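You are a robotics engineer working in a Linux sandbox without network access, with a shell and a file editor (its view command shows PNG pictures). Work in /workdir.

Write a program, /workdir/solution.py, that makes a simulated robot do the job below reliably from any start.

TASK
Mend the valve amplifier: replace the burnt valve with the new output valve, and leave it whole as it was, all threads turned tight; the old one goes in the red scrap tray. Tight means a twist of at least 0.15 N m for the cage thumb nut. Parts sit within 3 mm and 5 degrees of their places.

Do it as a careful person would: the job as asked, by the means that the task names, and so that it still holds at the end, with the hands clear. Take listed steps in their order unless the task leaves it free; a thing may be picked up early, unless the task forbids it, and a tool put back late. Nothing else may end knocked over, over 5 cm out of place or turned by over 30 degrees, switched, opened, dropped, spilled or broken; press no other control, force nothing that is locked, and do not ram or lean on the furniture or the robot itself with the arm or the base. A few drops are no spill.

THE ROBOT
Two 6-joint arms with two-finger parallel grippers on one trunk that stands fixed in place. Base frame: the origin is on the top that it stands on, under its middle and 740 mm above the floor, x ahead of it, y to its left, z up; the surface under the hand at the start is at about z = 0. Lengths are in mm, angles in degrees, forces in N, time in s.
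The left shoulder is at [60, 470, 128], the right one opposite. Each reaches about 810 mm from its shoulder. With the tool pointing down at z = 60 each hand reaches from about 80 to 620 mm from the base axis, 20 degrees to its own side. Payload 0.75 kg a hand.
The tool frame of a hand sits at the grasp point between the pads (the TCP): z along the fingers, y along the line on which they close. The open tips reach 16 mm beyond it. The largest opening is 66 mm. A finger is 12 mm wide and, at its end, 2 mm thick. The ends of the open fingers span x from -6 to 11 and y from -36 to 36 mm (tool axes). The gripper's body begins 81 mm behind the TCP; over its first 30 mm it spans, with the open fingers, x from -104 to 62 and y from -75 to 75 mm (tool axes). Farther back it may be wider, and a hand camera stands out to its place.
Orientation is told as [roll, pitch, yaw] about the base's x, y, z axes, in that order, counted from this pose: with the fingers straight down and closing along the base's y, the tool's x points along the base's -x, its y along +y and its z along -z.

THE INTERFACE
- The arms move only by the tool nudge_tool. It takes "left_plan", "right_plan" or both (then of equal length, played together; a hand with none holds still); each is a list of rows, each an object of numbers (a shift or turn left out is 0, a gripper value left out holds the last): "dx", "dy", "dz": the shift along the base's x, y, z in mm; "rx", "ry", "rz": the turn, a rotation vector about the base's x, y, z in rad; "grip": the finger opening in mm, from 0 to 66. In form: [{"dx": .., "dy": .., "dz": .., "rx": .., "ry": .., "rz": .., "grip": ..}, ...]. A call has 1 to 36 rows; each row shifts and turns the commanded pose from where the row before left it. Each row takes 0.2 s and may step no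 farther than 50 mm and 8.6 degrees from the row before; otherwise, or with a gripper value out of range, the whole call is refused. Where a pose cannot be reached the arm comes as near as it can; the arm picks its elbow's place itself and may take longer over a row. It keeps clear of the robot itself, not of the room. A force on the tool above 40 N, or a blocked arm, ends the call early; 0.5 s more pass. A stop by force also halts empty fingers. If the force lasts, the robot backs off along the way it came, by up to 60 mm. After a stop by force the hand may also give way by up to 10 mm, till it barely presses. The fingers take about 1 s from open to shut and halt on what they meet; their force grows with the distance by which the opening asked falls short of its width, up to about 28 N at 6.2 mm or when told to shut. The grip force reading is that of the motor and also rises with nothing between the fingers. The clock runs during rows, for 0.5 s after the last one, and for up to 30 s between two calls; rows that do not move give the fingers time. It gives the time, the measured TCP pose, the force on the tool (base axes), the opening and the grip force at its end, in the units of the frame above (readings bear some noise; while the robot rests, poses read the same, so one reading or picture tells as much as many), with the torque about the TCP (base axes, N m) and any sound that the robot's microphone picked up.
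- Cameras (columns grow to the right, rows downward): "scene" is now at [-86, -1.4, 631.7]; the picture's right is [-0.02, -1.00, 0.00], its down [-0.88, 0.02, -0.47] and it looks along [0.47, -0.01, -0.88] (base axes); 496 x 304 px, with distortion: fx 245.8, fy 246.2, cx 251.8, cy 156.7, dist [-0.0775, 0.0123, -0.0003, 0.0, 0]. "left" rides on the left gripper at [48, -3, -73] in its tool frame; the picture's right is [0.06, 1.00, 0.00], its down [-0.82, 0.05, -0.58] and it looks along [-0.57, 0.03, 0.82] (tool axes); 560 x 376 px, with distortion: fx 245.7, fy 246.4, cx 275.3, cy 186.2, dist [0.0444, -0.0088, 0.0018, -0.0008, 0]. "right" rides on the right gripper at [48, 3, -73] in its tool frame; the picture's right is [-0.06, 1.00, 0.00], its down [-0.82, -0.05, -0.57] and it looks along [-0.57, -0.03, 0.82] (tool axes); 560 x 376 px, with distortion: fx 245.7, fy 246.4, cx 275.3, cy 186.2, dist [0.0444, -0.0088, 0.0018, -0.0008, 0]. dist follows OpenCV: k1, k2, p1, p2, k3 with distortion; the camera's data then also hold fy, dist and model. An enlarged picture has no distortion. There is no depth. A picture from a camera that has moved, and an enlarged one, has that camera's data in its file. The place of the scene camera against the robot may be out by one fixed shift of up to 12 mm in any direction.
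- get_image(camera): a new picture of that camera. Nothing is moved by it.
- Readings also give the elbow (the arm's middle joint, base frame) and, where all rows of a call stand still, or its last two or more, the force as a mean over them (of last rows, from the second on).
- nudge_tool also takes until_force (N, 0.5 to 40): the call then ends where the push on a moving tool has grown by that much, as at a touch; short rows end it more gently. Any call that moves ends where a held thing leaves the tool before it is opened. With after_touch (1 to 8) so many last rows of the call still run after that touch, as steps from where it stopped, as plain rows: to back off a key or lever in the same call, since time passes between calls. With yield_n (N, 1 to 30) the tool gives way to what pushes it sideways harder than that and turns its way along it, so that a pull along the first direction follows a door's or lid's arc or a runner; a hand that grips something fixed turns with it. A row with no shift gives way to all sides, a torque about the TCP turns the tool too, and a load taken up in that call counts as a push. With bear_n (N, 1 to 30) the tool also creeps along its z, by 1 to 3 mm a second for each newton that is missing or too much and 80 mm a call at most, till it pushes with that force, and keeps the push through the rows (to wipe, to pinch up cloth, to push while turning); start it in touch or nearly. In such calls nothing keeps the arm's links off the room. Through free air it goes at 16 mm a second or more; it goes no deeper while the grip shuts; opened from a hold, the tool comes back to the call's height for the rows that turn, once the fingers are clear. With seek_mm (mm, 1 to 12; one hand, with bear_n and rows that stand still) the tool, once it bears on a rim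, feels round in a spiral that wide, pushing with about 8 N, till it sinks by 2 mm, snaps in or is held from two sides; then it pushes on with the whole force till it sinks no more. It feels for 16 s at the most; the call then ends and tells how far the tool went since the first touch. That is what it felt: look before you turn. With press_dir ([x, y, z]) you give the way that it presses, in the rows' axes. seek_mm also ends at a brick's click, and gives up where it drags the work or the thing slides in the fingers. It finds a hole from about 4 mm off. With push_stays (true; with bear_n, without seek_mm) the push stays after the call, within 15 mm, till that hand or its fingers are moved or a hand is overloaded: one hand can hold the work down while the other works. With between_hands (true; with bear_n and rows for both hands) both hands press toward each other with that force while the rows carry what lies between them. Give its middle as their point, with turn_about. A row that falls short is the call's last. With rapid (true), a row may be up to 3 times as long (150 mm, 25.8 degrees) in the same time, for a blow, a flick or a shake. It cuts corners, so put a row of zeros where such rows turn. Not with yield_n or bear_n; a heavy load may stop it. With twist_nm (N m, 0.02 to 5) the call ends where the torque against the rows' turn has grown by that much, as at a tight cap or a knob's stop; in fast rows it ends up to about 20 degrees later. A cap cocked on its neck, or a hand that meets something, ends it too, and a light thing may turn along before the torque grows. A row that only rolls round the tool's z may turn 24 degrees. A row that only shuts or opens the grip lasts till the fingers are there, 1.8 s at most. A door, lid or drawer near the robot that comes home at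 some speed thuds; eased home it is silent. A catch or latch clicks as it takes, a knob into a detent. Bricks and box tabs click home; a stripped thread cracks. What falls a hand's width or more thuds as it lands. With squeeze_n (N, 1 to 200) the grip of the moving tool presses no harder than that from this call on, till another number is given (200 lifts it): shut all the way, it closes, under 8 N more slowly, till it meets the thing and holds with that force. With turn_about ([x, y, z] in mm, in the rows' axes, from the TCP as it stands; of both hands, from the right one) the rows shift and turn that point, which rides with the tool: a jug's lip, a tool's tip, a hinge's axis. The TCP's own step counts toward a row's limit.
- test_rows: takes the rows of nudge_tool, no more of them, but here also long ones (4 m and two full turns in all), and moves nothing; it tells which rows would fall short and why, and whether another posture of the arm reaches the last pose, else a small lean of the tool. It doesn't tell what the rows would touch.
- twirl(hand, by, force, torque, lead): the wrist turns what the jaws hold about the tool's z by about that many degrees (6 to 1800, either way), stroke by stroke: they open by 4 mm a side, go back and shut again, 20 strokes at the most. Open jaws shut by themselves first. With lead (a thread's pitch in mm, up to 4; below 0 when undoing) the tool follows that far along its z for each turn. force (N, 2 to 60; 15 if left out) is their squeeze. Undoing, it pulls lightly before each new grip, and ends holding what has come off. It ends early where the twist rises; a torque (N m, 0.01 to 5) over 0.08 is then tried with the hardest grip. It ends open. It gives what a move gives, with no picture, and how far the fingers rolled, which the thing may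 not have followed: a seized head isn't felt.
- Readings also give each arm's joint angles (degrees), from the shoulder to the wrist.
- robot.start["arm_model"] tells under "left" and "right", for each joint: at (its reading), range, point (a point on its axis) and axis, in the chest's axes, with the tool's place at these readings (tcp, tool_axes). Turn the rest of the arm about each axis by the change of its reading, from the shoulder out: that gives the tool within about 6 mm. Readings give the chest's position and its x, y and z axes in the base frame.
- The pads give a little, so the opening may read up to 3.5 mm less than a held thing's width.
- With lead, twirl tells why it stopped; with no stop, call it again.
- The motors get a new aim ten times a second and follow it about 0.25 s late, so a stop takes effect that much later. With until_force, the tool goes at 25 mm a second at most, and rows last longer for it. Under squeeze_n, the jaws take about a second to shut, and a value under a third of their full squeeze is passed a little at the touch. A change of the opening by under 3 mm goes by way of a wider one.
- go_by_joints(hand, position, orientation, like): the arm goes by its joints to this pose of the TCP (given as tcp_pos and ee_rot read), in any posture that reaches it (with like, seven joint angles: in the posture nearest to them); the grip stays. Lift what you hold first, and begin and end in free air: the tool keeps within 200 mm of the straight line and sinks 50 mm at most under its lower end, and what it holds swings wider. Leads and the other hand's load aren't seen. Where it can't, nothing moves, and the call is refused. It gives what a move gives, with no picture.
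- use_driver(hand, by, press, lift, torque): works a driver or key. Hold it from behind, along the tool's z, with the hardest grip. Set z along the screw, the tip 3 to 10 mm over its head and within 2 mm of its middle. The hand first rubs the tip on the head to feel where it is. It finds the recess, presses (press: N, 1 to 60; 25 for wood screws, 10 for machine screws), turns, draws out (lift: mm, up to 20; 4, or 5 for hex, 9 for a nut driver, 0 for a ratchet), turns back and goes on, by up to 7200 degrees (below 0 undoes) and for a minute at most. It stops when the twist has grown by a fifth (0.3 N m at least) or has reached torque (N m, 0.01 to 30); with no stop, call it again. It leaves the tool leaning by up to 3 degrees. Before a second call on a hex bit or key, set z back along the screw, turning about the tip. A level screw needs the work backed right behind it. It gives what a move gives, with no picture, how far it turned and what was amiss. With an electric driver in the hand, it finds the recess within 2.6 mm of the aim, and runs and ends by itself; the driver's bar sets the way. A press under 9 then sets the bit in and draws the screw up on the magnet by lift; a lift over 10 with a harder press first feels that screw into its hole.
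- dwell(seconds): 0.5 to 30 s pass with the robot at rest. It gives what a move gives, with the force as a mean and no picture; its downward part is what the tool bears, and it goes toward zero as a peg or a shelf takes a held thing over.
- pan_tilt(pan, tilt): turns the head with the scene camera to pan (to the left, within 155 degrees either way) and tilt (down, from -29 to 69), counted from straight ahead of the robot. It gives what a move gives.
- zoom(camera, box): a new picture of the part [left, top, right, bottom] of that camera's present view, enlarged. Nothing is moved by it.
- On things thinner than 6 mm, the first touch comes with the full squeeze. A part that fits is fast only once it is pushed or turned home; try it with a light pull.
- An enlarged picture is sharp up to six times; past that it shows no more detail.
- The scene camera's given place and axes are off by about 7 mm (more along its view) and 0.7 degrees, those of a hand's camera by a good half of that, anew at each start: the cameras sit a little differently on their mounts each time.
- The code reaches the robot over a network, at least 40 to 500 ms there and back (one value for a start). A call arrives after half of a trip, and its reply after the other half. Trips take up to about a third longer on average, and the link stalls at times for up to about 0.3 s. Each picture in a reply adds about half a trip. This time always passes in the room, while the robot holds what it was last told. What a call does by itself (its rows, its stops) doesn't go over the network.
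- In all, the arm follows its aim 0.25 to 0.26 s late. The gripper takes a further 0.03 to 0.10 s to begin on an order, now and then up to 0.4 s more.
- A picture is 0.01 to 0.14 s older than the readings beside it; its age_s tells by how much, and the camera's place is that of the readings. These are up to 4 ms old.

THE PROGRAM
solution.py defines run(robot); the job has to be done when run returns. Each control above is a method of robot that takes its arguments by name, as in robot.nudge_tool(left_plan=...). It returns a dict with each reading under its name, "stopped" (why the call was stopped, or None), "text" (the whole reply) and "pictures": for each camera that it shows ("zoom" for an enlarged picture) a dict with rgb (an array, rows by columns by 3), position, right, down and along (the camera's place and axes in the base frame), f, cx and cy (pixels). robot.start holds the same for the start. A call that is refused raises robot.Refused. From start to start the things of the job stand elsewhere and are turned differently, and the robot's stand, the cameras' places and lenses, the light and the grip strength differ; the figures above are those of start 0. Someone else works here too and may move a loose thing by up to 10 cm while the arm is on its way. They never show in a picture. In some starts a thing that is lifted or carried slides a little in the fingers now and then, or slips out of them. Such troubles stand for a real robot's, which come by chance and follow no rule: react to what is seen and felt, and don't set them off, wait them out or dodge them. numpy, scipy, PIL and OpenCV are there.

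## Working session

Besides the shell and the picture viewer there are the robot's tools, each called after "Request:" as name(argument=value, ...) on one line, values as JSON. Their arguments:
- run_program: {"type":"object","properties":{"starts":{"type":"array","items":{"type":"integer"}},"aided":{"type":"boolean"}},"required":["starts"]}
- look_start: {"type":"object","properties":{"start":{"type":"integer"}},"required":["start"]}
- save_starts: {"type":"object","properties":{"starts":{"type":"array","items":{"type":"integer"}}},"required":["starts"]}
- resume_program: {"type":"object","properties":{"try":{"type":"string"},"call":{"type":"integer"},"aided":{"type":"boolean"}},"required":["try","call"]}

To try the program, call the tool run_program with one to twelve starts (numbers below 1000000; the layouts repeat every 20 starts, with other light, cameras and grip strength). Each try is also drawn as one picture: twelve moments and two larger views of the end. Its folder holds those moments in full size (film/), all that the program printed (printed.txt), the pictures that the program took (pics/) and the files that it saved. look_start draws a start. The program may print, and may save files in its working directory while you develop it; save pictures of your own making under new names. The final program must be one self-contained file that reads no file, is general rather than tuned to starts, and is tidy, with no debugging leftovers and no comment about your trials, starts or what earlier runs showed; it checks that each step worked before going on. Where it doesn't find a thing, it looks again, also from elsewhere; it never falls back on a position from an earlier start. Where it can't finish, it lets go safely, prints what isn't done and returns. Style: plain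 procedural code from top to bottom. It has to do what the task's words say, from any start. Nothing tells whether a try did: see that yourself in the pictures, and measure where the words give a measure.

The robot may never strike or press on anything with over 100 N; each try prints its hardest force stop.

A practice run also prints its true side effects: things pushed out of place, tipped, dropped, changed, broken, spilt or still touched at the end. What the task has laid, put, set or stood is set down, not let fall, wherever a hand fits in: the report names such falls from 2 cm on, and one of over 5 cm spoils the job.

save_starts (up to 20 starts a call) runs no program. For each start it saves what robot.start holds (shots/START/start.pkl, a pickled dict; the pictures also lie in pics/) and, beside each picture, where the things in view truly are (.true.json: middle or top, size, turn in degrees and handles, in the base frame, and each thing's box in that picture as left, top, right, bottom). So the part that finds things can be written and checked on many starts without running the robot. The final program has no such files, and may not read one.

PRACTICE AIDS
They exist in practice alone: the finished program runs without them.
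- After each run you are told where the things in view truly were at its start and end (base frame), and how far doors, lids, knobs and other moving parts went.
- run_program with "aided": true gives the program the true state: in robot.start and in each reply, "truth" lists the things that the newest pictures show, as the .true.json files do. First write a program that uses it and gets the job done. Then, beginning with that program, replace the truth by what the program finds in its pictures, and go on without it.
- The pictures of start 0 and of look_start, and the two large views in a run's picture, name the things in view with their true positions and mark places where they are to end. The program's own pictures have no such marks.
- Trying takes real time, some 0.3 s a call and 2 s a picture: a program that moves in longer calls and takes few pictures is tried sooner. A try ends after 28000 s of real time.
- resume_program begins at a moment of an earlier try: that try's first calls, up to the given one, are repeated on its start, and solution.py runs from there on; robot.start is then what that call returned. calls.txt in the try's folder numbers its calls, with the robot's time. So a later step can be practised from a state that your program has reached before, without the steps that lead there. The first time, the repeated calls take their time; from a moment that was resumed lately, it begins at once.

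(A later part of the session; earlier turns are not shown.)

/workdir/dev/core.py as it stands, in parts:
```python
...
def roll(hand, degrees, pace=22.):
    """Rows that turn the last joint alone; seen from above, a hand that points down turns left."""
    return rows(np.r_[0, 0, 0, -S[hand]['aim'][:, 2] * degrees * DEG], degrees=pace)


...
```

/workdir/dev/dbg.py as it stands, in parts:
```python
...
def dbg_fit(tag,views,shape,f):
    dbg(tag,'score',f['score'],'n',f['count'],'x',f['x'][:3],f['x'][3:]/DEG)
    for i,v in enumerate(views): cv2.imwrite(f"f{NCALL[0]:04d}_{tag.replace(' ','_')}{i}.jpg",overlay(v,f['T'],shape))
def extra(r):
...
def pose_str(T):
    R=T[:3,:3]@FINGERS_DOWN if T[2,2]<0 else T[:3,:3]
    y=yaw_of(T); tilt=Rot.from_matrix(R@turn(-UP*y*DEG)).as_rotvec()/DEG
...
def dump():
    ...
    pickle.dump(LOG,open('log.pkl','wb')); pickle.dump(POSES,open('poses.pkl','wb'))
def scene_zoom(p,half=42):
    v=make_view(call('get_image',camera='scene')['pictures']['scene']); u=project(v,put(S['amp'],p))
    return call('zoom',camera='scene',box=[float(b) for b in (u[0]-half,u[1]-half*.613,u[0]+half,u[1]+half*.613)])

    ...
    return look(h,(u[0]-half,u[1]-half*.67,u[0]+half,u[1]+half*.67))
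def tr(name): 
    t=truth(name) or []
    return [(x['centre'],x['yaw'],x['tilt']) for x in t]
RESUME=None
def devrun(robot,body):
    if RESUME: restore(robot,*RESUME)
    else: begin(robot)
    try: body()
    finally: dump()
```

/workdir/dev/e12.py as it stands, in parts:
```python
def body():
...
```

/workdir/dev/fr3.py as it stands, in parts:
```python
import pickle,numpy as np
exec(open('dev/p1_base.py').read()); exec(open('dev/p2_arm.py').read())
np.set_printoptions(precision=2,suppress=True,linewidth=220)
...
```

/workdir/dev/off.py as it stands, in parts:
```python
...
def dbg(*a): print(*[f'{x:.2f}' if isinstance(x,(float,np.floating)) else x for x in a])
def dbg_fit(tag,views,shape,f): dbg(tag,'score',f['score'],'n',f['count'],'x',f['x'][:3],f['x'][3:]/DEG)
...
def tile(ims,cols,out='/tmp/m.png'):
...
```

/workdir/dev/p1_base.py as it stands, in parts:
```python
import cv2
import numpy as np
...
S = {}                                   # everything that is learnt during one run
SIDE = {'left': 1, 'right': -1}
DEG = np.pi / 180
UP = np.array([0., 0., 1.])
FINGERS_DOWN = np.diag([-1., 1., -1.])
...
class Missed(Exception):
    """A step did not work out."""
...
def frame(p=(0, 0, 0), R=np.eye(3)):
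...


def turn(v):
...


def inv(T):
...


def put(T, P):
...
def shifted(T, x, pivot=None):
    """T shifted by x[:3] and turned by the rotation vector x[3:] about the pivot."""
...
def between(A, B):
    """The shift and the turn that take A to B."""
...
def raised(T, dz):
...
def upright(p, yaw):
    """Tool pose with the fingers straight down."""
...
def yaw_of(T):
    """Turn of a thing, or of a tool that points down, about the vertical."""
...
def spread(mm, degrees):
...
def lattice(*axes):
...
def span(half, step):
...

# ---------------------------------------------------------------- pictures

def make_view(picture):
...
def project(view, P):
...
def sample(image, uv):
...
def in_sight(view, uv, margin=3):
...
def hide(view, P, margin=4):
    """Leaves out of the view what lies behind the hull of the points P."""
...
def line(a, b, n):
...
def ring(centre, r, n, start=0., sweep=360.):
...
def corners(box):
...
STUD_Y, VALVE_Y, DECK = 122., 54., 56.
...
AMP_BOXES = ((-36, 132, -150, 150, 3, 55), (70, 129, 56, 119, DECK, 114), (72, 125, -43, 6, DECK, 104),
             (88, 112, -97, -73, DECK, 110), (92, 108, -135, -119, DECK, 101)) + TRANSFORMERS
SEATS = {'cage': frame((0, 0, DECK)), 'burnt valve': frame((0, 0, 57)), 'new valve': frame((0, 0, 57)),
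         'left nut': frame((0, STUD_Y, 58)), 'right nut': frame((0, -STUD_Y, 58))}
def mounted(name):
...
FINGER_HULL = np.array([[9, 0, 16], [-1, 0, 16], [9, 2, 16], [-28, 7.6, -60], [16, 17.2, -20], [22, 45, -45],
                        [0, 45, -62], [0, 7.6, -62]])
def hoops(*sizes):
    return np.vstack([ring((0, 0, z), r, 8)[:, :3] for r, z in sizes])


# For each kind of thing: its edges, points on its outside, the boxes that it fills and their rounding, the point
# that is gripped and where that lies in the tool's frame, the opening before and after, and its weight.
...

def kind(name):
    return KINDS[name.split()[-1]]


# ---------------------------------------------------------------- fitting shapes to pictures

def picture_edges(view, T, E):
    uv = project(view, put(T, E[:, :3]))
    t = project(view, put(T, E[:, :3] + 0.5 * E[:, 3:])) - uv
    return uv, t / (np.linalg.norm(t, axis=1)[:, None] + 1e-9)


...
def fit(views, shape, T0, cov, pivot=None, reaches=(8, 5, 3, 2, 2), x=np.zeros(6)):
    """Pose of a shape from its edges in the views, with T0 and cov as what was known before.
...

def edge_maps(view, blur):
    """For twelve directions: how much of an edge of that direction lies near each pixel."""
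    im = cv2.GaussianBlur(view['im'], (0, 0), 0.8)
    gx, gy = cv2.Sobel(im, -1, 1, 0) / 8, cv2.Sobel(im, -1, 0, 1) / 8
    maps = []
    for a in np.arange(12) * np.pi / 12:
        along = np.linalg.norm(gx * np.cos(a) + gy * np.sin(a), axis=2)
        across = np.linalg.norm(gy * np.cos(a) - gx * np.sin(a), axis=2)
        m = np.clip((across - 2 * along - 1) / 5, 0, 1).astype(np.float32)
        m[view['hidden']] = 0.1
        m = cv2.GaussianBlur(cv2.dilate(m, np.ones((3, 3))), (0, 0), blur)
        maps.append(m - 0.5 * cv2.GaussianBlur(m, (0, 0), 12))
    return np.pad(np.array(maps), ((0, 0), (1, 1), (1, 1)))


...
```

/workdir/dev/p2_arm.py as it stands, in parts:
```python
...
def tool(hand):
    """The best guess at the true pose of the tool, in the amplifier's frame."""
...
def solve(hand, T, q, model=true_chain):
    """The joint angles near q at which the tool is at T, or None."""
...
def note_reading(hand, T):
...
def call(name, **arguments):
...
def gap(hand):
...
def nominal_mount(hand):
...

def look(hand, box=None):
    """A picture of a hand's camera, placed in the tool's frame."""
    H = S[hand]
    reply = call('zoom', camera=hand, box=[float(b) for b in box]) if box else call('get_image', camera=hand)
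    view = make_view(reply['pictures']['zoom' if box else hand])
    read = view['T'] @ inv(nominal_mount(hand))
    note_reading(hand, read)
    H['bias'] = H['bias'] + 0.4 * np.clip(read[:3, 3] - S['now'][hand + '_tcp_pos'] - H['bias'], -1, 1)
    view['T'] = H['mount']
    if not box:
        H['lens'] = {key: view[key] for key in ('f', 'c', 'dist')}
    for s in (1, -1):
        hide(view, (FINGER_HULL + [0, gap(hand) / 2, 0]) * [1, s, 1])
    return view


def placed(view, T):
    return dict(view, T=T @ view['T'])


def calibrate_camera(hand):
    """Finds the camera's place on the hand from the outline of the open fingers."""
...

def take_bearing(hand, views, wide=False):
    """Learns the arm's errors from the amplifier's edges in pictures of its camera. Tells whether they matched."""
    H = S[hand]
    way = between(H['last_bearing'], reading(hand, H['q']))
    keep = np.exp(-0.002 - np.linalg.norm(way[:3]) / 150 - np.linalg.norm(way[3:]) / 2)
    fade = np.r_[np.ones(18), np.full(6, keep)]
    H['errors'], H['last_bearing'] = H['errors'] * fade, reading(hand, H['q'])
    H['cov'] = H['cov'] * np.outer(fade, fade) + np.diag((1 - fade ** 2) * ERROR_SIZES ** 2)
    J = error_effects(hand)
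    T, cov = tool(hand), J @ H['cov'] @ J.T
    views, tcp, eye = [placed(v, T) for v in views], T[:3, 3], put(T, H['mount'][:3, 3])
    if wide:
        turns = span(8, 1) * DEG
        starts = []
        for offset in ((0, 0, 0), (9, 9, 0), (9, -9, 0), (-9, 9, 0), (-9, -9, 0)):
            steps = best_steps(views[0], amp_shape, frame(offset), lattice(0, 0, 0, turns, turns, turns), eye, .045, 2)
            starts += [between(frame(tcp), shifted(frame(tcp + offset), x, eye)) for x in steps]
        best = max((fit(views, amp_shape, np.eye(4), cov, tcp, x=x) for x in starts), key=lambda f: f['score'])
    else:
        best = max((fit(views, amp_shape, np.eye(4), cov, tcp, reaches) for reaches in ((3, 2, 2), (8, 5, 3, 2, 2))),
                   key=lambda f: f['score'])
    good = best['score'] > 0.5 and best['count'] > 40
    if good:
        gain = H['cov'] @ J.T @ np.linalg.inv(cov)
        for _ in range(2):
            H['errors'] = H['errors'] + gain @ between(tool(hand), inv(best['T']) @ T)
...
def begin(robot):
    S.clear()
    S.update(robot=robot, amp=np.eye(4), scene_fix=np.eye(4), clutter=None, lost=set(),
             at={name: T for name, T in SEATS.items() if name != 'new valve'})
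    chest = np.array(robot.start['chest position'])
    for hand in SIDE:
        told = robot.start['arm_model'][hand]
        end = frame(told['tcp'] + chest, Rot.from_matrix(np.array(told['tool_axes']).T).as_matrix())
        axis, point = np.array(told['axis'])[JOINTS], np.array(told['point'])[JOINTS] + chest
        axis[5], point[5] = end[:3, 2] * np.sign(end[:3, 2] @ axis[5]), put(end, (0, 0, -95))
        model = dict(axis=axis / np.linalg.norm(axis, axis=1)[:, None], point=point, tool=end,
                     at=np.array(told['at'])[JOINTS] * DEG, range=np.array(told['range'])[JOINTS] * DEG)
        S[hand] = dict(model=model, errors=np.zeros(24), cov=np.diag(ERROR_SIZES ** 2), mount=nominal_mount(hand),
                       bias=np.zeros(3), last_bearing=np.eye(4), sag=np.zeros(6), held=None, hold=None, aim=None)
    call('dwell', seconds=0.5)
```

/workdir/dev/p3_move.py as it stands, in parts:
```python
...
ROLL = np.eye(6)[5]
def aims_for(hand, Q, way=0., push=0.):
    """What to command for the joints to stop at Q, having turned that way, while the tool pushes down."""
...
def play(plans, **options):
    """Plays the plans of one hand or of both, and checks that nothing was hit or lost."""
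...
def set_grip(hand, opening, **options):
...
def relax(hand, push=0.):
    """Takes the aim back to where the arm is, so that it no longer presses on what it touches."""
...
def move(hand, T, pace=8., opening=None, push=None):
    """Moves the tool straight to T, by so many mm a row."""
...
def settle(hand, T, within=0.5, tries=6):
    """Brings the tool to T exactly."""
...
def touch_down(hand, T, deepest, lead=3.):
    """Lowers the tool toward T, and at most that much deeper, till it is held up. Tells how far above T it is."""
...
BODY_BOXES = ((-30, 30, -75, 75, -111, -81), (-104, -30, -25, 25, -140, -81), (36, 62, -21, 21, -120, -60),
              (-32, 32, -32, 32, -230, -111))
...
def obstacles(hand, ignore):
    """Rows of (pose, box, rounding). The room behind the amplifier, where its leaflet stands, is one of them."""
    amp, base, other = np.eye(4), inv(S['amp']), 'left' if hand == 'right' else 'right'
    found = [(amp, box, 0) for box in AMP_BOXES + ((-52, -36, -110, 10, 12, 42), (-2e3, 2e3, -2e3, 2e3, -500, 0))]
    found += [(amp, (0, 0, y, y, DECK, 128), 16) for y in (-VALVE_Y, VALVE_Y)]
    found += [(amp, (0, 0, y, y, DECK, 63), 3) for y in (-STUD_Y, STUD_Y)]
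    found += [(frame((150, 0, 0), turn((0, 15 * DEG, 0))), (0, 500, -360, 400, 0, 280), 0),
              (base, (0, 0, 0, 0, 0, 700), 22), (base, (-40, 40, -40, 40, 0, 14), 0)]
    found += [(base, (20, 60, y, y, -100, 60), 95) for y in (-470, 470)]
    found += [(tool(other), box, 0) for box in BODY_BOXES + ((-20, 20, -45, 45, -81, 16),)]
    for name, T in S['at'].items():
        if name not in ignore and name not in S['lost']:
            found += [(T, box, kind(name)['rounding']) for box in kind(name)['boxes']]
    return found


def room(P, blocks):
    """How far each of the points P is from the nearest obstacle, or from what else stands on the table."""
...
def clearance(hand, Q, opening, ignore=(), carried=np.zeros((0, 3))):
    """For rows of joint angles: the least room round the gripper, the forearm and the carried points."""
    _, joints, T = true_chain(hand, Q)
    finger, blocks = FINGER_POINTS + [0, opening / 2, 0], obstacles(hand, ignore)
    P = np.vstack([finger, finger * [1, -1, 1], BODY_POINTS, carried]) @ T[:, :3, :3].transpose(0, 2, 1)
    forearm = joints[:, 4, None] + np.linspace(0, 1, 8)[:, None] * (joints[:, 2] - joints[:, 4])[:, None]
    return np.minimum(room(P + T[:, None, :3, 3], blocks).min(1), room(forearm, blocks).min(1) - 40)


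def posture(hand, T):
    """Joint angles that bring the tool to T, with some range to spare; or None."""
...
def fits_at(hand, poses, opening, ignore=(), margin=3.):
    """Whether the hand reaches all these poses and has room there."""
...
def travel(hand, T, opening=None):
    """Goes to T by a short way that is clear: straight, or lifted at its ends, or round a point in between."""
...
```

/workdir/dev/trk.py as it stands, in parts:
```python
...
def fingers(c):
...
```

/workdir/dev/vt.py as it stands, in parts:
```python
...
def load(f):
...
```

```bash
cd /workdir && python3 - <<'E'
s=open('dev/p3_move.py').read()
s=s.replace("AMP_BOXES + ((-52, -36, -110, 10, 12, 42), (-2e3, 2e3, -2e3, 2e3, -500, 0))]","AMP_BOXES + ((-52, -36, -135, 10, 12, 42),)]")
s=s.replace("""    return np.minimum(room(P + T[:, None, :3, 3], blocks).min(1), room(forearm, blocks).min(1) - 40)""",
"""    P += T[:, None, :3, 3]
    return np.min([room(P, blocks).min(1), P[..., 2].min(1), room(forearm, blocks).min(1) - 40], 0)""")
open('dev/p3_move.py','w').write(s)
s=open('dev/p1_base.py').read()
s=s.replace("ring((0, 0, z), r, 8)[:, :3]","ring((0, 0, z), r, 8, 22.5)[:, :3]")
old=s[s.index("# For each kind of thing"):s.index("def kind(name)")]
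new='''# For each kind of thing: its edges, points on its outside, the boxes that it fills and their rounding, the tilts at
# which it can rest, the height at which it is gripped, where that point then lies in the tool's frame, how far the
# fingers go down round it, the opening before and after, and its weight.
KINDS = {
    'nut': dict(shape=nut_shape, hull=hoops((7, 0), (12, 10), (12, 19)), boxes=[(-4, 4, -4, 4, 6, 12)], rounding=8,
                tilts=(0, 64, 90, 180), grip=14.5, pad=(1.5, 0, 9), depth=20, wide=36, width=22.4, weight=0.4),
    'valve': dict(shape=valve_shape, hull=hoops((4, 0), (16, 14), (16, 34), (15, 55), (15, 76), (8, 86)),
                  boxes=[(0, 0, 0, 0, 16, 72)], rounding=16,
                  tilts=(0, 92), grip=66, pad=(1.5, 0, 8), depth=36, wide=42, width=27.6, weight=0.4),
    'cage': dict(shape=cage_shape, hull=np.vstack([lattice((-27, 27), span(80, 32), (0, 48, 96)),
                                                   lattice((-13, 13), (-136, -110, 110, 136), 0)]),
                 boxes=[(-27, 27, -80, 80, 0, 96), (-13, 13, -136, 136, 0, 2)], rounding=0,
                 tilts=(0,), grip=88.5, pad=(0, 0, 5), depth=27, wide=66, width=53.4, weight=2),
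    'tray': dict(shape=tray_shape, hull=corners((-50, 50, -75, 75, 0, 34)), rounding=0, tilts=(0,),
                 boxes=[(-50, 50, -75, 75, 0, 4), (-50, -45, -75, 75, 0, 34), (45, 50, -75, 75, 0, 34),
                        (-50, 50, -75, -70, 0, 34), (-50, 50, 70, 75, 0, 34)])}


'''
s=s.replace(old,new)
s=s.replace('''def kind(name):
    return KINDS[name.split()[-1]]
''','''def kind(name):
    return KINDS[name.split()[-1]]


def is_round(name):
    return name.endswith(('nut', 'valve'))


def middle_of(name):
    return kind(name)['hull'][:, 2].max() / 2 * UP
''')
old=s[s.index("def edge_maps(view, blur):"):]
new='''def edge_maps(view):
    """For twelve directions: how much of an edge of that direction lies near each pixel."""
    im = cv2.GaussianBlur(view['im'], (0, 0), 0.8)
    gx, gy = cv2.Sobel(im, -1, 1, 0) / 8, cv2.Sobel(im, -1, 0, 1) / 8
    maps = []
    for a in np.arange(12) * np.pi / 12:
        along = np.linalg.norm(gx * np.cos(a) + gy * np.sin(a), axis=2)
        across = np.linalg.norm(gy * np.cos(a) - gx * np.sin(a), axis=2)
        m = np.clip((across - 2 * along - 1) / 5, 0, 1).astype(np.float32)
        m[view['hidden']] = 0.1
        m = cv2.GaussianBlur(cv2.dilate(m, np.ones((3, 3))), (0, 0), 1.5)
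        maps.append(m - 0.5 * cv2.GaussianBlur(m, (0, 0), 12))
    return np.pad(np.array(maps), ((0, 0), (1, 1), (1, 1)))


def best_steps(view, shape, T0, steps, pivot, apart, n, maps=None):
    """The n steps from T0, a way apart, at which the shape lies best on the picture's edges, each with its merit."""
    maps = edge_maps(view) if maps is None else maps
    E = shape(put(inv(T0), view['T'][:3, 3]))
    E = E[::len(E) // 200 + 1]
    P, D = put(T0, E[:, :3]) - pivot, E[:, 3:] @ T0[:3, :3].T
    merit = []
    for part in np.array_split(steps, len(steps) // 1500 + 1):
        R = Rot.from_rotvec(part[:, 3:]).as_matrix().transpose(0, 2, 1)
        Q = P @ R + pivot + part[:, None, :3]
        uv = project(view, Q)
        t = project(view, Q + 0.5 * D @ R) - uv
        way = np.round(np.arctan2(t[..., 1], t[..., 0]) * 12 / np.pi).astype(int) % 12
        merit.append(maps[way, np.clip(uv[..., 1] + 1.5, 0, maps.shape[1] - 1).astype(int),
                          np.clip(uv[..., 0] + 1.5, 0, maps.shape[2] - 1).astype(int)].sum(1) / np.sqrt(len(E) + 1))
    merit, best = np.concatenate(merit), []
    for _ in range(n):
        best.append((merit.max(), steps[merit.argmax()]))
        merit[np.linalg.norm((steps - best[-1][1]) / apart, axis=1) < 1] = -np.inf
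    return best
'''
s=s.replace(old,new)
open('dev/p1_base.py','w').write(s)

s=open('dev/p2_arm.py').read()
old=s[s.index("def look(hand, box=None):"):s.index("def placed(view, T):")]
new='''def look(hand):
    """A picture of a hand's camera, placed in the tool's frame."""
    H = S[hand]
    view = make_view(call('get_image', camera=hand)['pictures'][hand])
    read = view['T'] @ inv(nominal_mount(hand))
    note_reading(hand, read)
    H['bias'] = H['bias'] + 0.4 * np.clip(read[:3, 3] - S['now'][hand + '_tcp_pos'] - H['bias'], -1, 1)
    view['T'] = H['mount']
    for s in (1, -1):
        hide(view, (FINGER_HULL + [0, gap(hand) / 2, 0]) * [1, s, 1])
    other = inv(tool(hand)) @ tool(OTHER[hand])
    if np.linalg.norm(other[:3, 3]) < 350:
        for box in BODY_BOXES + ((-20, 20, -45, 45, -81, 16),):
            hide(view, put(other, corners(box)))
    return view


'''
s=s.replace(old,new)
s=s.replace('''def take_bearing(hand, views, wide=False):
    """Learns the arm's errors from the amplifier's edges in pictures of its camera. Tells whether they matched."""
    H = S[hand]
''','''def take_bearing(hand, view, wide=False):
    """Learns the arm's errors from the amplifier's edges in a picture of its camera. Tells whether they matched."""
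    H, view = S[hand], dict(view)
    if H['held']:
        hide(view, put(H['hold'], kind(H['held'])['hull']), 8)
''')
s=s.replace("views, tcp, eye = [placed(v, T) for v in views], T[:3, 3]","views, tcp, eye = [placed(view, T)], T[:3, 3]")
s=s.replace('''        turns = span(8, 1) * DEG
        starts = []
        for offset in ((0, 0, 0), (9, 9, 0), (9, -9, 0), (-9, 9, 0), (-9, -9, 0)):
            steps = best_steps(views[0], amp_shape, frame(offset), lattice(0, 0, 0, turns, turns, turns), eye, .045, 2)
            starts += [between(frame(tcp), shifted(frame(tcp + offset), x, eye)) for x in steps]
''','''        turns, maps, starts = lattice(0, 0, 0, *[span(9, 1) * DEG] * 3), edge_maps(view), []
        for offset in ((0, 0, 0), (9, 9, 0), (9, -9, 0), (-9, 9, 0), (-9, -9, 0)):
            steps = best_steps(views[0], amp_shape, frame(offset), turns, eye, .045, 2, maps)
            starts += [between(frame(tcp), shifted(frame(tcp + offset), x, eye)) for _, x in steps]
''')
open('dev/p2_arm.py','w').write(s)
s=open('dev/p1_base.py').read()
s=s.replace("SIDE = {'left': 1, 'right': -1}\n","SIDE = {'left': 1, 'right': -1}\nOTHER = {'left': 'right', 'right': 'left'}\n")
open('dev/p1_base.py','w').write(s)
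E
cat > dev/p4_see.py <<'E'
# ---------------------------------------------------------------- finding things

CELL = 4.
TABLE = lattice(np.arange(-440, 240, CELL), span(700, CELL), 0).reshape(170, -1, 3)
AMP_HULLS = [corners(box) for box in AMP_BOXES + ((-52, -36, -135, 10, 12, 42), (-16, 16, -70, 70, DECK, 143))]


def scene_view():
    """A picture of the scene camera, placed in the amplifier's frame."""
    return placed(make_view(call('get_image', camera='scene')['pictures']['scene']), S['scene_fix'])


def enlarged(view, point, radius, hand=None):
    """A new picture of the part of the view that lies within the radius of the point."""
    size = np.array(view['hidden'].shape[::-1])
    half = size / size[1] * min(view['f'][1] * radius / np.linalg.norm(point - view['T'][:3, 3]), size[1] / 2)
    middle = np.clip(project(view, point), half, size - half)
    reply = call('zoom', camera=hand or 'scene', box=np.r_[middle - half, middle + half].tolist())
    return dict(make_view(reply['pictures']['zoom']), T=view['T'])


def find_amp():
    """Sets the amplifier's frame from the scene camera."""
    view, T0 = scene_view(), inv(S['amp']) @ frame((250, 0, 0))
    doubt = spread(10, (1, 1, 4))
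    steps = lattice(span(175, 7), span(280, 7), 0, 0, 0, span(24, 6) * DEG)
    for _, x in best_steps(view, amp_shape, T0, steps, T0[:3, 3], (20, 20, 1, 1, 1, .3), 4):
        T = fit([view], amp_shape, shifted(T0, x), doubt, reaches=(3, 2, 2))['T']
        close = enlarged(view, put(T, (50, 0, 70)), 125)
        found = fit([close], amp_shape, T, doubt)
        dbg_fit('amp', [close], amp_shape, found)
        if found['score'] > 0.5:
            level = frame(found['T'][:3, 3] * [1, 1, 0], turn(UP * yaw_of(found['T']) * DEG))
            S['amp'], S['scene_fix'] = S['amp'] @ level, inv(found['T']) @ S['scene_fix']
            S['at'] = {name: T if mounted(name) else inv(level) @ T for name, T in S['at'].items()}
            return True
    return False


def tints(view):
    """Maps of the picture's colours. The table's own colour is the commonest one round the amplifier."""
    rgb = cv2.GaussianBlur(view['rgb'].astype(np.float32), (0, 0), 0.7) + 8
    r, g, b = np.moveaxis(rgb, 2, 0)
    hue = np.dstack([np.log(r / g), np.log(b / g), np.log(g)])
    uv = project(view, lattice(np.arange(-180, 120, 12), span(420, 12), 0))
    seen = in_sight(view, uv)
    off = hue - np.median(sample(hue, uv[seen] if seen.any() else uv), 0)
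    table = (np.hypot(off[..., 0], off[..., 1]) < 0.13) & (off[..., 2] > -0.9) & (off[..., 2] < 0.6)
    red, brown = (r > 2 * g) & (r > 2 * b), (r > 1.3 * g) & (g > 1.15 * b)
    return dict(table=table, tray=red, nut=(g > 1.55 * b) & (r > g) & (r < 1.65 * g),
                valve=~(table | red | brown), cage=~table & (off[..., 2] < -0.5))


def from_above(view, image, z):
    """The image as a map of the level z, and where that map is known."""
    uv = project(view, TABLE + z * UP)
    known = in_sight(view, uv)
    return sample(image.astype(np.float32), uv) * known, known


def without_known(view, but=None, amp=True):
    view = dict(view)
    hulls = [put(T, kind(name)['hull']) for name, T in S['at'].items() if name != but and name not in S['lost']]
    for P in hulls + AMP_HULLS * amp:
        hide(view, P, 3)
    return view


def map_table(view):
    """Notes how far each place on the table is from things that have no model here, and from the table's edge."""
    free = from_above(view, tints(view)['table'] | without_known(view)['hidden'], 0)[0] > 0.5
    free = cv2.morphologyEx(free.astype(np.uint8), cv2.MORPH_CLOSE, np.ones((3, 3)))
    S['clutter'] = cv2.distanceTransform(np.pad(free, 1), cv2.DIST_L2, 3)[1:-1, 1:-1] * CELL
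    dbg_map(S['clutter'])


def clutter_distance(P):
    if S['clutter'] is None:
        return np.full(P.shape[:-1], 1e3)
    i = np.clip(np.round((P[..., :2] - TABLE[0, 0, :2]) / CELL).astype(int), 0, np.array(TABLE.shape[:2]) - 1)
    return S['clutter'][i[..., 0], i[..., 1]]


def likely_spots(view, name):
    """Places on the table and on the amplifier's deck where the colours suggest the thing."""
    size = np.ptp(kind(name)['hull'], axis=0).mean() / CELL
    cue, spots = tints(view)[name.split()[-1]], []
    base = put(S['amp'], TABLE)
    from_shoulder = np.hypot(base[..., 0] - 60, np.abs(base[..., 1]) - 470)
    possible = (from_shoulder > 130) & (from_shoulder < 720) & (np.hypot(base[..., 0], base[..., 1]) > 55)
    on_deck = (TABLE[..., 0] > -36) & (TABLE[..., 0] < 132) & (np.abs(TABLE[..., 1]) < 150)
    for level, allowed in ((0, possible & ~on_deck & (TABLE[..., 0] < 190)), (DECK, on_deck)):
        seen = from_above(without_known(view, name, amp=not level), cue, level + 0.7 * middle_of(name)[2])[0]
        merit = cv2.GaussianBlur(seen, (0, 0), size / 4) - cv2.GaussianBlur(seen, (0, 0), size)
        merit *= allowed
        for _ in range(6):
            best = np.unravel_index(merit.argmax(), merit.shape)
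            if merit[best] > 0.06:
                spots.append((merit[best] - level / 400, TABLE[best] + level * UP))
            merit[np.linalg.norm(TABLE - TABLE[best], axis=2) < 45] = 0
    return [spot for _, spot in sorted(spots, key=lambda s: -s[0])]


def resting(name, spot, tilt=0., azimuth=0.):
    """Pose of a thing that rests on a level surface with its middle over the spot."""
    R = turn(UP * azimuth * DEG) @ turn((0, tilt * DEG, 0))
    return frame(spot - (R @ middle_of(name)) * [1, 1, 0] - (kind(name)['hull'] @ R[2]).min() * UP, R)


def tilt_of(T):
    return np.degrees(np.arccos(np.clip(T[2, 2], -1, 1)))


def doubt_for(name, T, mm, degrees):
    """A spread of poses, in which a round thing keeps its turn about its own axis."""
    keep = np.eye(6)
    keep[3:, 3:] -= is_round(name) * np.outer(T[:3, 2], T[:3, 2])
    return keep @ spread(np.array(mm), degrees) @ keep


def looks_like(view, name, T):
    """Whether the colours at this pose are those of the thing."""
    middle = np.broadcast_to(middle_of(name), kind(name)['hull'].shape)
    uv = project(view, put(T, np.vstack([middle + k * (kind(name)['hull'] - middle) for k in (.3, .6, .8)])))
    uv = uv[in_sight(view, uv)]
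    return len(uv) > 5 and sample(tints(view)[name.split()[-1]].astype(np.float32), uv).mean() > 0.3


def recognise(view, name, spot, reach, fine):
    """The best fit of the thing, in any way that it can rest, within that reach of the spot."""
    shape, maps, guesses = kind(name)['shape'], edge_maps(view), []
    for tilt in kind(name)['tilts']:
        turns = not is_round(name) or tilt % 180 > 0
        steps = lattice(span(reach, fine), span(reach, fine), 0, 0, 0, span(10 * turns, 10) * DEG)
        found = []
        for azimuth in (0,) if not turns else range(0, 360, 30) if is_round(name) else range(-90, 90, 30):
            T = resting(name, spot, tilt, azimuth)
            found += [(merit, shifted(T, x, spot)) for merit, x in best_steps(view, shape, T, steps, spot, 6, 2, maps)]
        guesses += [T for _, T in sorted(found, key=lambda f: -f[0])[:3]]
    fits = [fit([view], shape, T, doubt_for(name, T, (4, 4, 1), (1, 1, 8)), put(T, middle_of(name))) for T in guesses]
    return max(fits, key=lambda f: f['count'] * (f['score'] - 0.4))


def search(view, name, hand=None):
    """Looks for the thing in the view: where it was, and wherever else it seems to be."""
    size = np.linalg.norm(np.ptp(kind(name)['hull'], axis=0))
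    spots = likely_spots(view, name)
    if name in S['at']:
        spots.sort(key=lambda spot: np.linalg.norm((spot - S['at'][name][:3, 3])[:2]) > size / 2)
    for spot in spots[:7]:
        close = enlarged(view, spot + middle_of(name) / 2, 0.45 * size + 45, hand)
        found = recognise(without_known(close, name, amp=False), name, spot, 14 + size / 6, 1.5 + size / 120)
        dbg_fit(f'{name} at {spot}', [close], kind(name)['shape'], found)
        if found['score'] > 0.5 and found['count'] > 40 and looks_like(close, name, found['T']):
            S['at'][name] = found['T']
            S['lost'].discard(name)
            return True
    return False


def sight(hand, view, name, reach=0.):
    """Corrects the pose of a thing that lies before the hand. Tells whether it is there."""
    T, shape, view = S['at'][name], kind(name)['shape'], placed(view, tool(hand))
    middle, starts = put(T, middle_of(name)), [np.zeros(6)]
    if reach:
        steps = lattice(span(reach, 1.5), span(reach, 1.5), span(4, 4), 0, 0, span(0 if is_round(name) else 4, 2) * DEG)
        starts += [x for _, x in best_steps(view, shape, T, steps, middle, (5, 5, 20, 1, 1, 1), 3)]
    doubt = doubt_for(name, T, (8, 8, 3), (1, 1, 6))
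    found = max((fit([view], shape, T, doubt, middle, (6, 4, 3, 2, 2), x) for x in starts), key=lambda f: f['score'])
    dbg_fit('sight ' + name, [view], shape, found)
    if found['score'] < 0.45 or found['count'] < 20:
        return False
    S['at'][name] = found['T']
    return True


def check_hold(hand, view):
    """Measures how the held thing sits between the fingers."""
    H = S[hand]
    name, T = H['held'], H['hold']
    shape, pad = kind(name)['shape'], np.array(kind(name)['pad'], float)
    doubt = doubt_for(name, T, (3, 0.5, 4), (1, 8, 1))
    found = fit([view], shape, T, doubt, pad, (6, 4, 3, 2, 2))
    if found['score'] < 0.7:
        steps = lattice(span(9, 1), 0, np.arange(-6, 17, 1.5), 0, span(24, 2) * DEG, 0)
        found = max([found] + [fit([view], shape, T, doubt, pad, (6, 4, 3, 2, 2), x) for _, x in
                               best_steps(view, shape, T, steps, pad, (3, 3, 4, 1, .1, 1), 4)], key=lambda f: f['score'])
    dbg_fit('hold ' + name, [view], shape, found)
    if found['score'] > 0.45:
        H['hold'] = found['T']
    return found['score'] > 0.45


def find_stripe(view, T):
    """The pose T of a valve, turned about its axis so that it has its white stripe where the view shows it; or None."""
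    a, eye = np.arange(360) * DEG, put(inv(T), view['T'][:3, 3])
    normal = np.c_[-np.cos(a), -np.sin(a), 0 * a]
    uv = project(view, put(T, 16.2 * normal[:, None] + np.linspace(19, 29, 6)[:, None] * UP))
    facing = (normal @ eye - 16.2 > 0.25 * (np.hypot(eye[0], eye[1]) - 16.2)) & in_sight(view, uv).all(1)
    bright = np.median(sample(view['rgb'].astype(np.float32).mean(2), uv), 1) + 10
    inner, before, after = (np.mean([np.roll(bright, k) for k in ks], 0)
                            for ks in (range(-6, 7), range(10, 16), range(-15, -9)))
    merit = np.where(facing, inner / np.maximum(before, after), 0)
    best = merit.argmax()
    dbg('stripe', best, merit[best], inner[best], facing.sum())
    if merit[best] < 1.6:
        return None
    weight = np.maximum(np.roll(bright, 11 - best)[:23] - (before[best] + after[best] + inner[best]) / 3, 0)
    return T @ frame(R=turn(UP * (best + weight @ np.arange(-11, 12) / weight.sum()) * DEG))
E
cat > dev/p5_job.py <<'E'
# ---------------------------------------------------------------- picking up and setting down

def stand_by(hand):
    """Takes the hand out to its side, where it hides nothing."""
    T = inv(S['amp']) @ upright((270, 340 * SIDE[hand], 260), -60 * SIDE[hand])
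    if np.linalg.norm(between(tool(hand), T)[:3]) > 30:
        travel(hand, T)


def locate(name):
    """Finds a loose thing with the scene camera, or else with the hands' cameras."""
    for hand in SIDE:
        stand_by(hand)
    view = scene_view()
    found = search(view, name)
    map_table(view)
    for hand, (x, y, yaw) in itertools.product(SIDE, ((-60, 260, -100), (60, 260, -60), (-130, 220, -90))):
        T = upright((x, y * SIDE[hand], 200), yaw * SIDE[hand])
        if not found and not S[hand]['held'] and fits_at(hand, [T], 66, margin=20):
            travel(hand, T)
            close = look(hand)
            take_bearing(hand, close)
            found = search(placed(close, tool(hand)), name, hand)
            stand_by(hand)
            map_table(view)
    if not found:
        raise Missed(f'the {name} is nowhere to be seen')


def grasp(name, azimuth, pitch=0.):
    """Pose of the tool in the thing's frame: it closes across the thing's axis and leans about that line."""
    R = turn(UP * azimuth * DEG) @ turn((0, pitch * DEG, 0)) @ FINGERS_DOWN
    return frame(kind(name)['grip'] * UP, R) @ frame(-np.array(kind(name)['pad']))


def backed(T, mm):
    return T @ frame((0, 0, -mm))


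def lean_of(T):
    return 180 - tilt_of(T)


def can_pick(hand, name, G, lift=30.):
    T = S['at'][name] @ G
    return fits_at(hand, [T, backed(T, kind(name)['depth']), raised(T, lift)], kind(name)['wide'], [name],
                   1. if T[2, 3] < 30 else 4.)


def pick(hand, name, G):
    """Comes near the thing, makes sure of its place, and takes hold of it."""
    H, K = S[hand], kind(name)
    far = backed(S['at'][name] @ G, K['depth'] + 30)
    travel(hand, far if fits_at(hand, [far], K['wide'], margin=8) else backed(far, -30), K['wide'])
    for reach in (18, 0):
        view = look(hand)
        if not take_bearing(hand, view) and mounted(name):
            raise Missed('the amplifier is not where it was')
        if not mounted(name) and not sight(hand, view, name, reach):
            raise Missed(f'the {name} is not where it was')
        settle(hand, backed(S['at'][name] @ G, K['depth']), 1.5 if reach else 0.7)
    move(hand, S['at'][name] @ G, 6)
    settle(hand, S['at'][name] @ G, 1.2, 2)
    set_grip(hand, 0)
    show(hand, 'shut')
    if abs(gap(hand) - K['width']) > 2.5:
        set_grip(hand, K['wide'])
        move(hand, backed(tool(hand), K['depth']))
        raise Missed(f'the fingers did not get the {name}')
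    H['held'], H['hold'] = name, inv(tool(hand)) @ S['at'].pop(name)
    H['hold'][1, 3] -= put(H['hold'], K['grip'] * UP)[1]


def let_go(hand, T=None):
    """Opens the fingers and draws them back. T is where the thing now is, if that is known exactly."""
    H = S[hand]
    name, H['held'] = H['held'], None
    S['at'][name] = tool(hand) @ H['hold'] if T is None else T
    relax(hand)
    here = tool(hand)
    set_grip(hand, kind(name)['wide'])
    move(hand, backed(here, kind(name)['depth'] + 5), 7)


def over(hand, T, height):
    """Pose of the tool that has the held thing so high over the pose T."""
    return raised(T @ inv(S[hand]['hold']), height)


def line_up(hand, T, height, within):
    """Brings the held thing exactly over the pose T, as the hand's camera shows the two."""
    for _ in range(3):
        view = look(hand)
        take_bearing(hand, view)
        check_hold(hand, view)
        if np.linalg.norm(between(tool(hand), over(hand, T, height)) * [1, 1, 0.3, 50, 50, 30]) < 1.5 * within:
            break
        settle(hand, over(hand, T, height), within)


def set_down(hand, T):
    travel(hand, over(hand, T, 20))
    line_up(hand, T, 12, 2)
    touch_down(hand, over(hand, T, 0), 8)
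    let_go(hand)


def free_spots(name, near):
    """Places on the table with room for the thing, upright; the near and roomy ones first."""
    spots = TABLE[::3, ::3].reshape(-1, 3)
    spots = spots[np.linalg.norm(spots - near, axis=1) < 330]
    foot = kind(name)['hull'][::2] * [1, 1, 0] + 10 * UP
    space = room(spots[:, None] + foot, obstacles('left', ())).min(1)
    cost = np.linalg.norm(spots - near, axis=1) - 2 * np.minimum(space, 50)
    return [spots[k] for k in np.argsort(cost) if space[k] > 18][:300]


def park(hand, near):
    """Sets the held thing down upright on a free place of the table."""
    name = S[hand]['held']
    for spot in free_spots(name, np.r_[near, 0]):
        T = frame(spot)
        if fits_at(hand, [over(hand, T, 0), over(hand, T, 70)], kind(name)['wide'], margin=5):
            return set_down(hand, T)
    raise Missed(f'there is no room for the {name}')


# ---------------------------------------------------------------- the thumb nuts

STROKE, STROKES_A_TURN = 44., 8.6


def nut_pose(hand, height):
    """Pose of the tool for the nut on its stud, so high over its seat. The fingers have room there for a stroke."""
    return raised(SEATS[hand + ' nut'], height) @ grasp('nut', -90 * SIDE[hand])


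def strokes(heights, way, n, push=0.):
    """Each hand turns its nut by n strokes, loose for way 1 and tight for way -1, and ends holding it."""
    plans, middles = {}, {}
    for hand, height in heights.items():
        middles[hand] = q = solve(hand, nut_pose(hand, height), S[hand]['q'])
        half = ROLL * way * SIDE[hand] * STROKE / 2 * DEG
        free, pressed = (aims_for(hand, q, push=p)[0] for p in (0, push))
        here = np.r_[free[:5], S[hand]['q'][5]]
        plans[hand] = [(here, None)]
        for _ in range(n):
            plans[hand] += [(here, 29), (free - half, None), (free - half, None), (free - half, 0)]
            plans[hand] += [(pressed - half, None)] * (push > 0) + [(pressed + half, None), (free + half, None)]
            here = free + half
    play(plans)
    for hand, q in middles.items():
        S[hand]['sag'][1:3] += 0.3 * np.clip(q - S[hand]['q'], -.3 * DEG, .3 * DEG)[1:3] * (push == 0)
        show(hand, f'strokes {heights[hand]:.1f}')


def comes_free(hand):
    """Pulls lightly on what the fingers hold, and tells whether it rose."""
    here = tool(hand)
    move(hand, raised(here, 4), 2, push=-7)
    show(hand, 'pulled')
    if tool(hand)[2, 3] > here[2, 3] + 4:
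        return True
    move(hand, here, push=0)
    return False


def go_to_nut(hand):
    T = nut_pose(hand, 0)
    travel(hand, raised(T, 60), 29)
    for height in (26, 24):
        if not take_bearing(hand, look(hand)) and height == 26:
            raise Missed('the amplifier is not where it was')
        settle(hand, raised(T, height))
    move(hand, T, 6)
    settle(hand, T, 1, 2)


def undo_nuts():
    for hand in SIDE:
        go_to_nut(hand)
    for done in range(0, 51, 3):
        strokes({hand: done / STROKES_A_TURN for hand in SIDE}, 1, 3)
    for hand, s in SIDE.items():
        H, name = S[hand], hand + ' nut'
        for _ in range(15):
            if comes_free(hand):
                break
            strokes({hand: 6.3}, 1, 3)
        else:
            raise Missed(f'the {name} does not come off')
        H['held'], H['hold'] = name, inv(grasp(name, -90 * s))
        del S['at'][name]
        try:
            move(hand, raised(tool(hand), 10))
            park(hand, (-30, 200 * s))
        except Missed as trouble:
            dbg('TROUBLE', trouble)
            if H['held']:
                raise
        stand_by(hand)


# ---------------------------------------------------------------- the cage

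def take_cage_off():
    map_table(scene_view())
    pick('left', 'cage', grasp('cage', -90))
    move('left', raised(tool('left'), 16), 3, push=0)
    move('left', over('left', SEATS['cage'], 30), 5, push=0)
    move('left', over('left', SEATS['cage'], 104), 10)
    park('left', (60, 320))


# ---------------------------------------------------------------- the valves

def tray_poses(hand):
    """Ways to lay the held valve in the tray: its pose when its tip meets the floor, and its pose when it lies."""
    tray, hold = S['at']['tray'], S[hand]['hold']
    across = hold[1, :3] * [1, 1, 0] / np.hypot(hold[1, 0], hold[1, 1])
    own = np.array([across, np.cross(UP, across), UP])
    ways = []
    for lean, end, side, shift in itertools.product(range(70, 20, -10), (1, -1), (1, -1), (0, -12)):
        R, flat = (tray[:3, :3] @ turn((-end * a * DEG, 0, 0)) @ np.diag([side, side, 1]) @ own for a in (lean, 90))
        foot = put(tray, (shift, -end * 40, 4))
        first = frame(foot - (KINDS['valve']['hull'] @ R[2]).min() * UP, R)
        last = shifted(first, np.r_[(flat - R) @ (66 * UP) * [1, 1, 0] + (20 - put(first, 66 * UP)[2]) * UP, 0, 0, 0])
        ways.append((90 - lean + 1.2 * max(0, lean_of(first @ inv(hold)) - 25), first, last))
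    return [way[1:] for way in sorted(ways, key=lambda way: way[0])]


def scrap_burnt_valve():
    name, hand = 'burnt valve', 'right'
    locate('tray')
    for pitch, azimuth in itertools.product((0, 8, -8, 16, -16, 24, -24, 32, -32), (90, -90)):
        G = grasp(name, azimuth, pitch)
        if can_pick(hand, name, G, 45):
            break
    else:
        raise Missed('the burnt valve is out of reach')
    dbg('burnt grasp', pitch, azimuth)
    pick(hand, name, G)
    here = tool(hand)
    for pull in (6, 11, 16, 22):
        move(hand, raised(here, 5), 2, push=-pull)
        show(hand, 'pull')
        if tool(hand)[2, 3] > here[2, 3] + 5:
            break
    else:
        let_go(hand, SEATS[name])
        raise Missed('the burnt valve does not come out')
    move(hand, raised(here, 32), 5)
    check_hold(hand, look(hand))
    for first, last in tray_poses(hand):
        if fits_at(hand, [over(hand, last, 0), over(hand, first, 0), over(hand, first, 45)], 36):
            break
    else:
        raise Missed('there is no way into the tray')
    travel(hand, over(hand, first, 45))
    view = look(hand)
    take_bearing(hand, view)
    check_hold(hand, view)
    sight(hand, view, 'tray', 12)
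    move(hand, over(hand, first, 4))
    set_grip(hand, 0, squeeze_n=9)
    start, step = over(hand, first, 0), between(first, last)
    for k in np.linspace(0, 1, 5):
        move(hand, shifted(start, step * [*[np.sin(k * np.pi / 2)] * 2, k, 0, 0, 0]), 4, push=1)
        show(hand, 'laying')
    look(hand)
    let_go(hand)
    set_grip(hand, 42, squeeze_n=200)


def turn_to_stripe(name):
    """Finds which way the white stripe of a standing valve faces, from one side after the other."""
    view = scene_view()
    T = find_stripe(enlarged(view, put(S['at'][name], 40 * UP), 65), S['at'][name])
    eye = put(inv(S['at'][name]), view['T'][:3, 3])
    for side in np.degrees(np.arctan2(eye[1], eye[0])) + np.array([120, -120, 180, 60, -60, 0]):
        if T is not None:
            break
        for pitch, hand in itertools.product((0, -15, 15, -30), SIDE):
            spy = S['at'][name] @ backed(grasp(name, side + 180, pitch), 50) @ frame((22, 0, 0))
            if fits_at(hand, [spy], 66, margin=12):
                stand_by(OTHER[hand])
                travel(hand, spy, 66)
                view = look(hand)
                take_bearing(hand, view)
                if not sight(hand, view, name, 18):
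                    raise Missed(f'the {name} is not where it was')
                close = enlarged(placed(view, tool(hand)), put(S['at'][name], 25 * UP), 30, hand)
                T = find_stripe(close, S['at'][name])
                break
    if T is None:
        raise Missed('the white stripe is not to be seen')
    S['at'][name] = T


def fit_new_valve():
    name, seat = 'new valve', SEATS['new valve']
    locate(name)
    turn_to_stripe(name)
    dbg('valve', pose_str(S['at'][name]), tr('output valve'))
    hands = sorted(SIDE, key=lambda h: -SIDE[h] * put(S['amp'], S['at'][name][:3, 3])[1])
    azimuths = sorted(range(-180, 180, 15), key=lambda a: abs(abs(a) - 90))
    for pitch, hand, azimuth in itertools.product((0, 10, -10, 20, -20, 30, -30, 40, -40), hands, azimuths):
        G = grasp(name, azimuth, pitch)
        if (fits_at(hand, [seat @ G, raised(seat @ G, 40), backed(seat @ G, 42)], 42, margin=4)
                and can_pick(hand, name, G, 90)):
            break
    else:
        raise Missed('no hand can take the new valve to its socket')
    dbg('new grasp', hand, pitch, azimuth)
    stand_by(OTHER[hand])
    pick(hand, name, G)
    move(hand, raised(tool(hand), 15))
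    check_hold(hand, look(hand))
    travel(hand, over(hand, seat, 30))
    line_up(hand, seat, 18, 0.4)
    dbg(tr('output valve'))
    above = touch_down(hand, over(hand, seat, 0), -3, 15)
    look(hand)
    dbg(tr('output valve'))
    if above < 12:
        for push in (6, 12, 16):
            move(hand, over(hand, seat, 0), 3, push=push)
            show(hand, 'press')
            dbg(tr('output valve'))
    let_go(hand, seat)
    stand_by(hand)


def get_ready():
    call('pan_tilt', pan=0, tilt=62)
    for hand, s in SIDE.items():
        q = posture(hand, upright((270, 340 * s, 290), -60 * s))
        call('go_by_joints', hand=hand, position=[270, 340 * s, 290], orientation=[0, 0, -60 * s],
             like=np.insert(q / DEG, 2, 0).tolist())
        S[hand]['aim'] = q
        set_grip(hand, 66)
    if not find_amp():
        raise Missed('the amplifier is not to be seen')
    for name in ('tray', 'new valve'):
        locate(name)
    for hand, s in SIDE.items():
        calibrate_camera(hand)
        move(hand, upright((20, 150 * s, 250), -90 * s), 25)
        if not take_bearing(hand, look(hand), wide=True):
            raise Missed('the amplifier is not to be seen')
E
sed -i 's/^import cv2$/import itertools\n\nimport cv2/' dev/p1_base.py
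python3 - <<'E'
s=open('/workdir/dev/dbg.py').read()
s=s[:s.index("def scene_zoom(")]+s[s.index("def tr(name)"):]
s=s.replace("""    return [(x['centre'],x['yaw'],x['tilt']) for x in t]""","""    c=[x for x in S['robot'].start.get('truth',[]) if x['name']=='valve cage' and 'centre' in x]
    c=np.array(c[0]['centre'])*[1,1,0] if c else 0
    return [((np.array(x['centre'])-c).tolist(),x['yaw'],x['tilt']) for x in t]
def dbg_map(m): cv2.imwrite(f'map{NCALL[0]:04d}.jpg',np.clip(m[::-1,::-1]*3+60*(m[::-1,::-1]>0),0,255).astype(np.uint8))""")
s=s.replace("tag.replace(' ','_')","'_'.join(tag.split(' at ')[0].split())")
s=s.replace("""    try: body()
    finally: dump()""","""    try: body()
    except Missed as e: dbg('MISSED',e); print('MISSED',e)
    finally: dump()""")
open('/workdir/dev/dbg.py','w').write(s)
s=open('/workdir/dev/off.py').read()
s+='''def dbg_map(m): pass
def show(*a): pass
'''
open('/workdir/dev/off.py','w').write(s)
E
cat > dev/t2.py <<'E'
exec(open('dev/off.py').read())
class Fake:
    def __init__(s,st): s.start=st
    def dwell(s,**k): return s.start
ims=[]
for n in range(20):
    st=pickle.load(open(f'shots/{n}/start.pkl','rb')); begin(Fake(st))
    view=make_view(st['pictures']['scene']); T0=frame((250,0,0)); t=time.time()
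    steps = lattice(span(175, 7), span(280, 7), 0, 0, 0, span(24, 6) * DEG)
    b=best_steps(view, amp_shape, T0, steps, T0[:3, 3], (20, 20, 1, 1, 1, .3), 2)
    f=fit([view], amp_shape, shifted(T0, b[0][1]), spread(10,(1,1,4)), reaches=(3, 2, 2))
    S['amp']=frame(f['T'][:3,3]*[1,1,0]); v=placed(view,inv(f['T']))
    print(n,round(b[0][0],2),round(b[1][0],2),f['T'][:3,3],round(f['score'],2),round(time.time()-t,1),'tray',likely_spots(v,'tray')[:1],'valve',[put(S['amp'],p)[:2].round().tolist() for p in likely_spots(v,'new valve')[:4]])
    c=tints(v); o=view['rgb'][:,:,::-1].copy()//2; o[c['table']]=(255,80,0); o[c['nut']]=(0,255,255); o[c['tray']]=(0,0,255); ims.append(cv2.resize(o,None,fx=.75,fy=.75,interpolation=cv2.INTER_AREA))
tile(ims,4)
E
python3 dev/t2.py
```

```text
0 6.75 4.96 [246.24  39.81   1.5 ] 0.78 1.0 tray [array([ 104., -300.,    0.])] valve [[-114.0, -316.0], [-110.0, -260.0], [134.0, -200.0], [-110.0, -192.0]]
1 6.75 5.37 [260.12  56.41  14.04] 0.81 0.9 tray [array([ 104., -296.,    0.])] valve [[132.0, 124.0], [-104.0, 140.0], [224.0, -304.0], [-108.0, 324.0]]
2 7.19 4.77 [195.75 102.42   7.86] 0.76 0.9 tray [array([ 104., -292.,    0.])] valve [[-168.0, 118.0], [-164.0, 166.0], [96.0, 618.0], [40.0, 146.0]]
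3 7.05 4.98 [249.76  39.32  -0.55] 0.78 1.0 tray [array([ 104., -268.,    0.])] valve [[-110.0, -273.0], [122.0, -1.0], [-118.0, -105.0], [-114.0, -225.0]]
4 7.1 4.42 [213.94  97.57  -9.22] 0.78 0.8 tray [array([ 104., -268.,    0.])] valve [[-146.0, 198.0], [298.0, -546.0], [78.0, 94.0], [-138.0, 150.0]]
5 7.02 4.75 [255.66  43.57  -0.35] 0.8 0.8 tray [array([ 104., -300.,    0.])] valve [[104.0, -124.0], [-104.0, -224.0], [-104.0, -176.0], [-108.0, -272.0]]
6 7.01 4.37 [242.48  58.53  -8.73] 0.8 0.9 tray [array([ 104., -268.,    0.])] valve [[98.0, -217.0], [-118.0, -501.0], [410.0, -201.0], [-102.0, -409.0]]
7 7.1 4.69 [151.77  -3.02   2.47] 0.8 1.0 tray [array([ 100., -268.,    0.])] valve [[-204.0, 285.0], [44.0, -143.0], [-200.0, 237.0], [-200.0, 189.0]]
8 6.75 5.04 [195.11  51.26   8.58] 0.8 0.9 tray [array([ 104., -296.,    0.])] valve [[3.0, -193.0], [-169.0, 611.0], [-173.0, 67.0], [-169.0, -81.0]]
9 7.1 4.95 [145.5   55.6    0.35] 0.77 0.9 tray [array([ 100., -296.,    0.])] valve [[-210.0, -312.0], [-206.0, -264.0], [-214.0, -360.0], [42.0, 128.0]]
10 6.65 4.8 [252.77  46.82  -7.1 ] 0.79 1.0 tray [array([ 104., -296.,    0.])] valve [[-111.0, -113.0], [-107.0, -161.0], [117.0, 131.0], [-103.0, -209.0]]
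11 7.06 5.49 [255.25  47.46   5.97] 0.79 1.1 tray [array([ 104., -296.,    0.])] valve [[-105.0, 231.0], [-113.0, 107.0], [123.0, -13.0], [-113.0, 183.0]]
12 6.87 5.21 [261.35  49.7   -8.81] 0.78 1.1 tray [array([ 104., -296.,    0.])] valve [[-107.0, -78.0], [121.0, -198.0], [-111.0, 50.0], [-107.0, -126.0]]
13 6.89 5.07 [243.93 105.08   1.59] 0.77 1.0 tray [array([ 104., -292.,    0.])] valve [[116.0, -115.0], [116.0, 637.0], [296.0, 741.0], [-112.0, 321.0]]
14 6.67 5.13 [248.76  58.17  10.65] 0.77 0.9 tray [array([ 104., -296.,    0.])] valve [[217.0, -310.0], [-119.0, -62.0], [217.0, -202.0], [45.0, -86.0]]
15 6.75 4.55 [152.04 100.56  -9.57] 0.83 1.0 tray [array([ 100., -292.,    0.])] valve [[-204.0, 173.0], [-204.0, 625.0], [-68.0, 741.0], [-212.0, 221.0]]
16 7.33 4.96 [204.84 106.87  -0.93] 0.79 1.0 tray [array([ 104., -268.,    0.])] valve [[-151.0, 587.0], [-151.0, -281.0], [-151.0, -225.0], [-147.0, -41.0]]
17 6.83 4.58 [263.56  59.73  -5.56] 0.8 1.0 tray [array([ 104., -268.,    0.])] valve [[160.0, -156.0], [-92.0, -296.0], [-88.0, -248.0], [-96.0, -344.0]]
18 7.1 4.83 [250.44  84.65   3.15] 0.8 1.0 tray [array([ 104., -296.,    0.])] valve [[-110.0, -123.0], [414.0, 297.0], [118.0, -175.0], [-106.0, -171.0]]
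19 7.33 4.65 [145.7   47.69  -4.07] 0.82 0.9 tray [array([ 100., -268.,    0.])] valve [[-210.0, -184.0], [118.0, -216.0], [26.0, -124.0], [-218.0, -232.0]]
```

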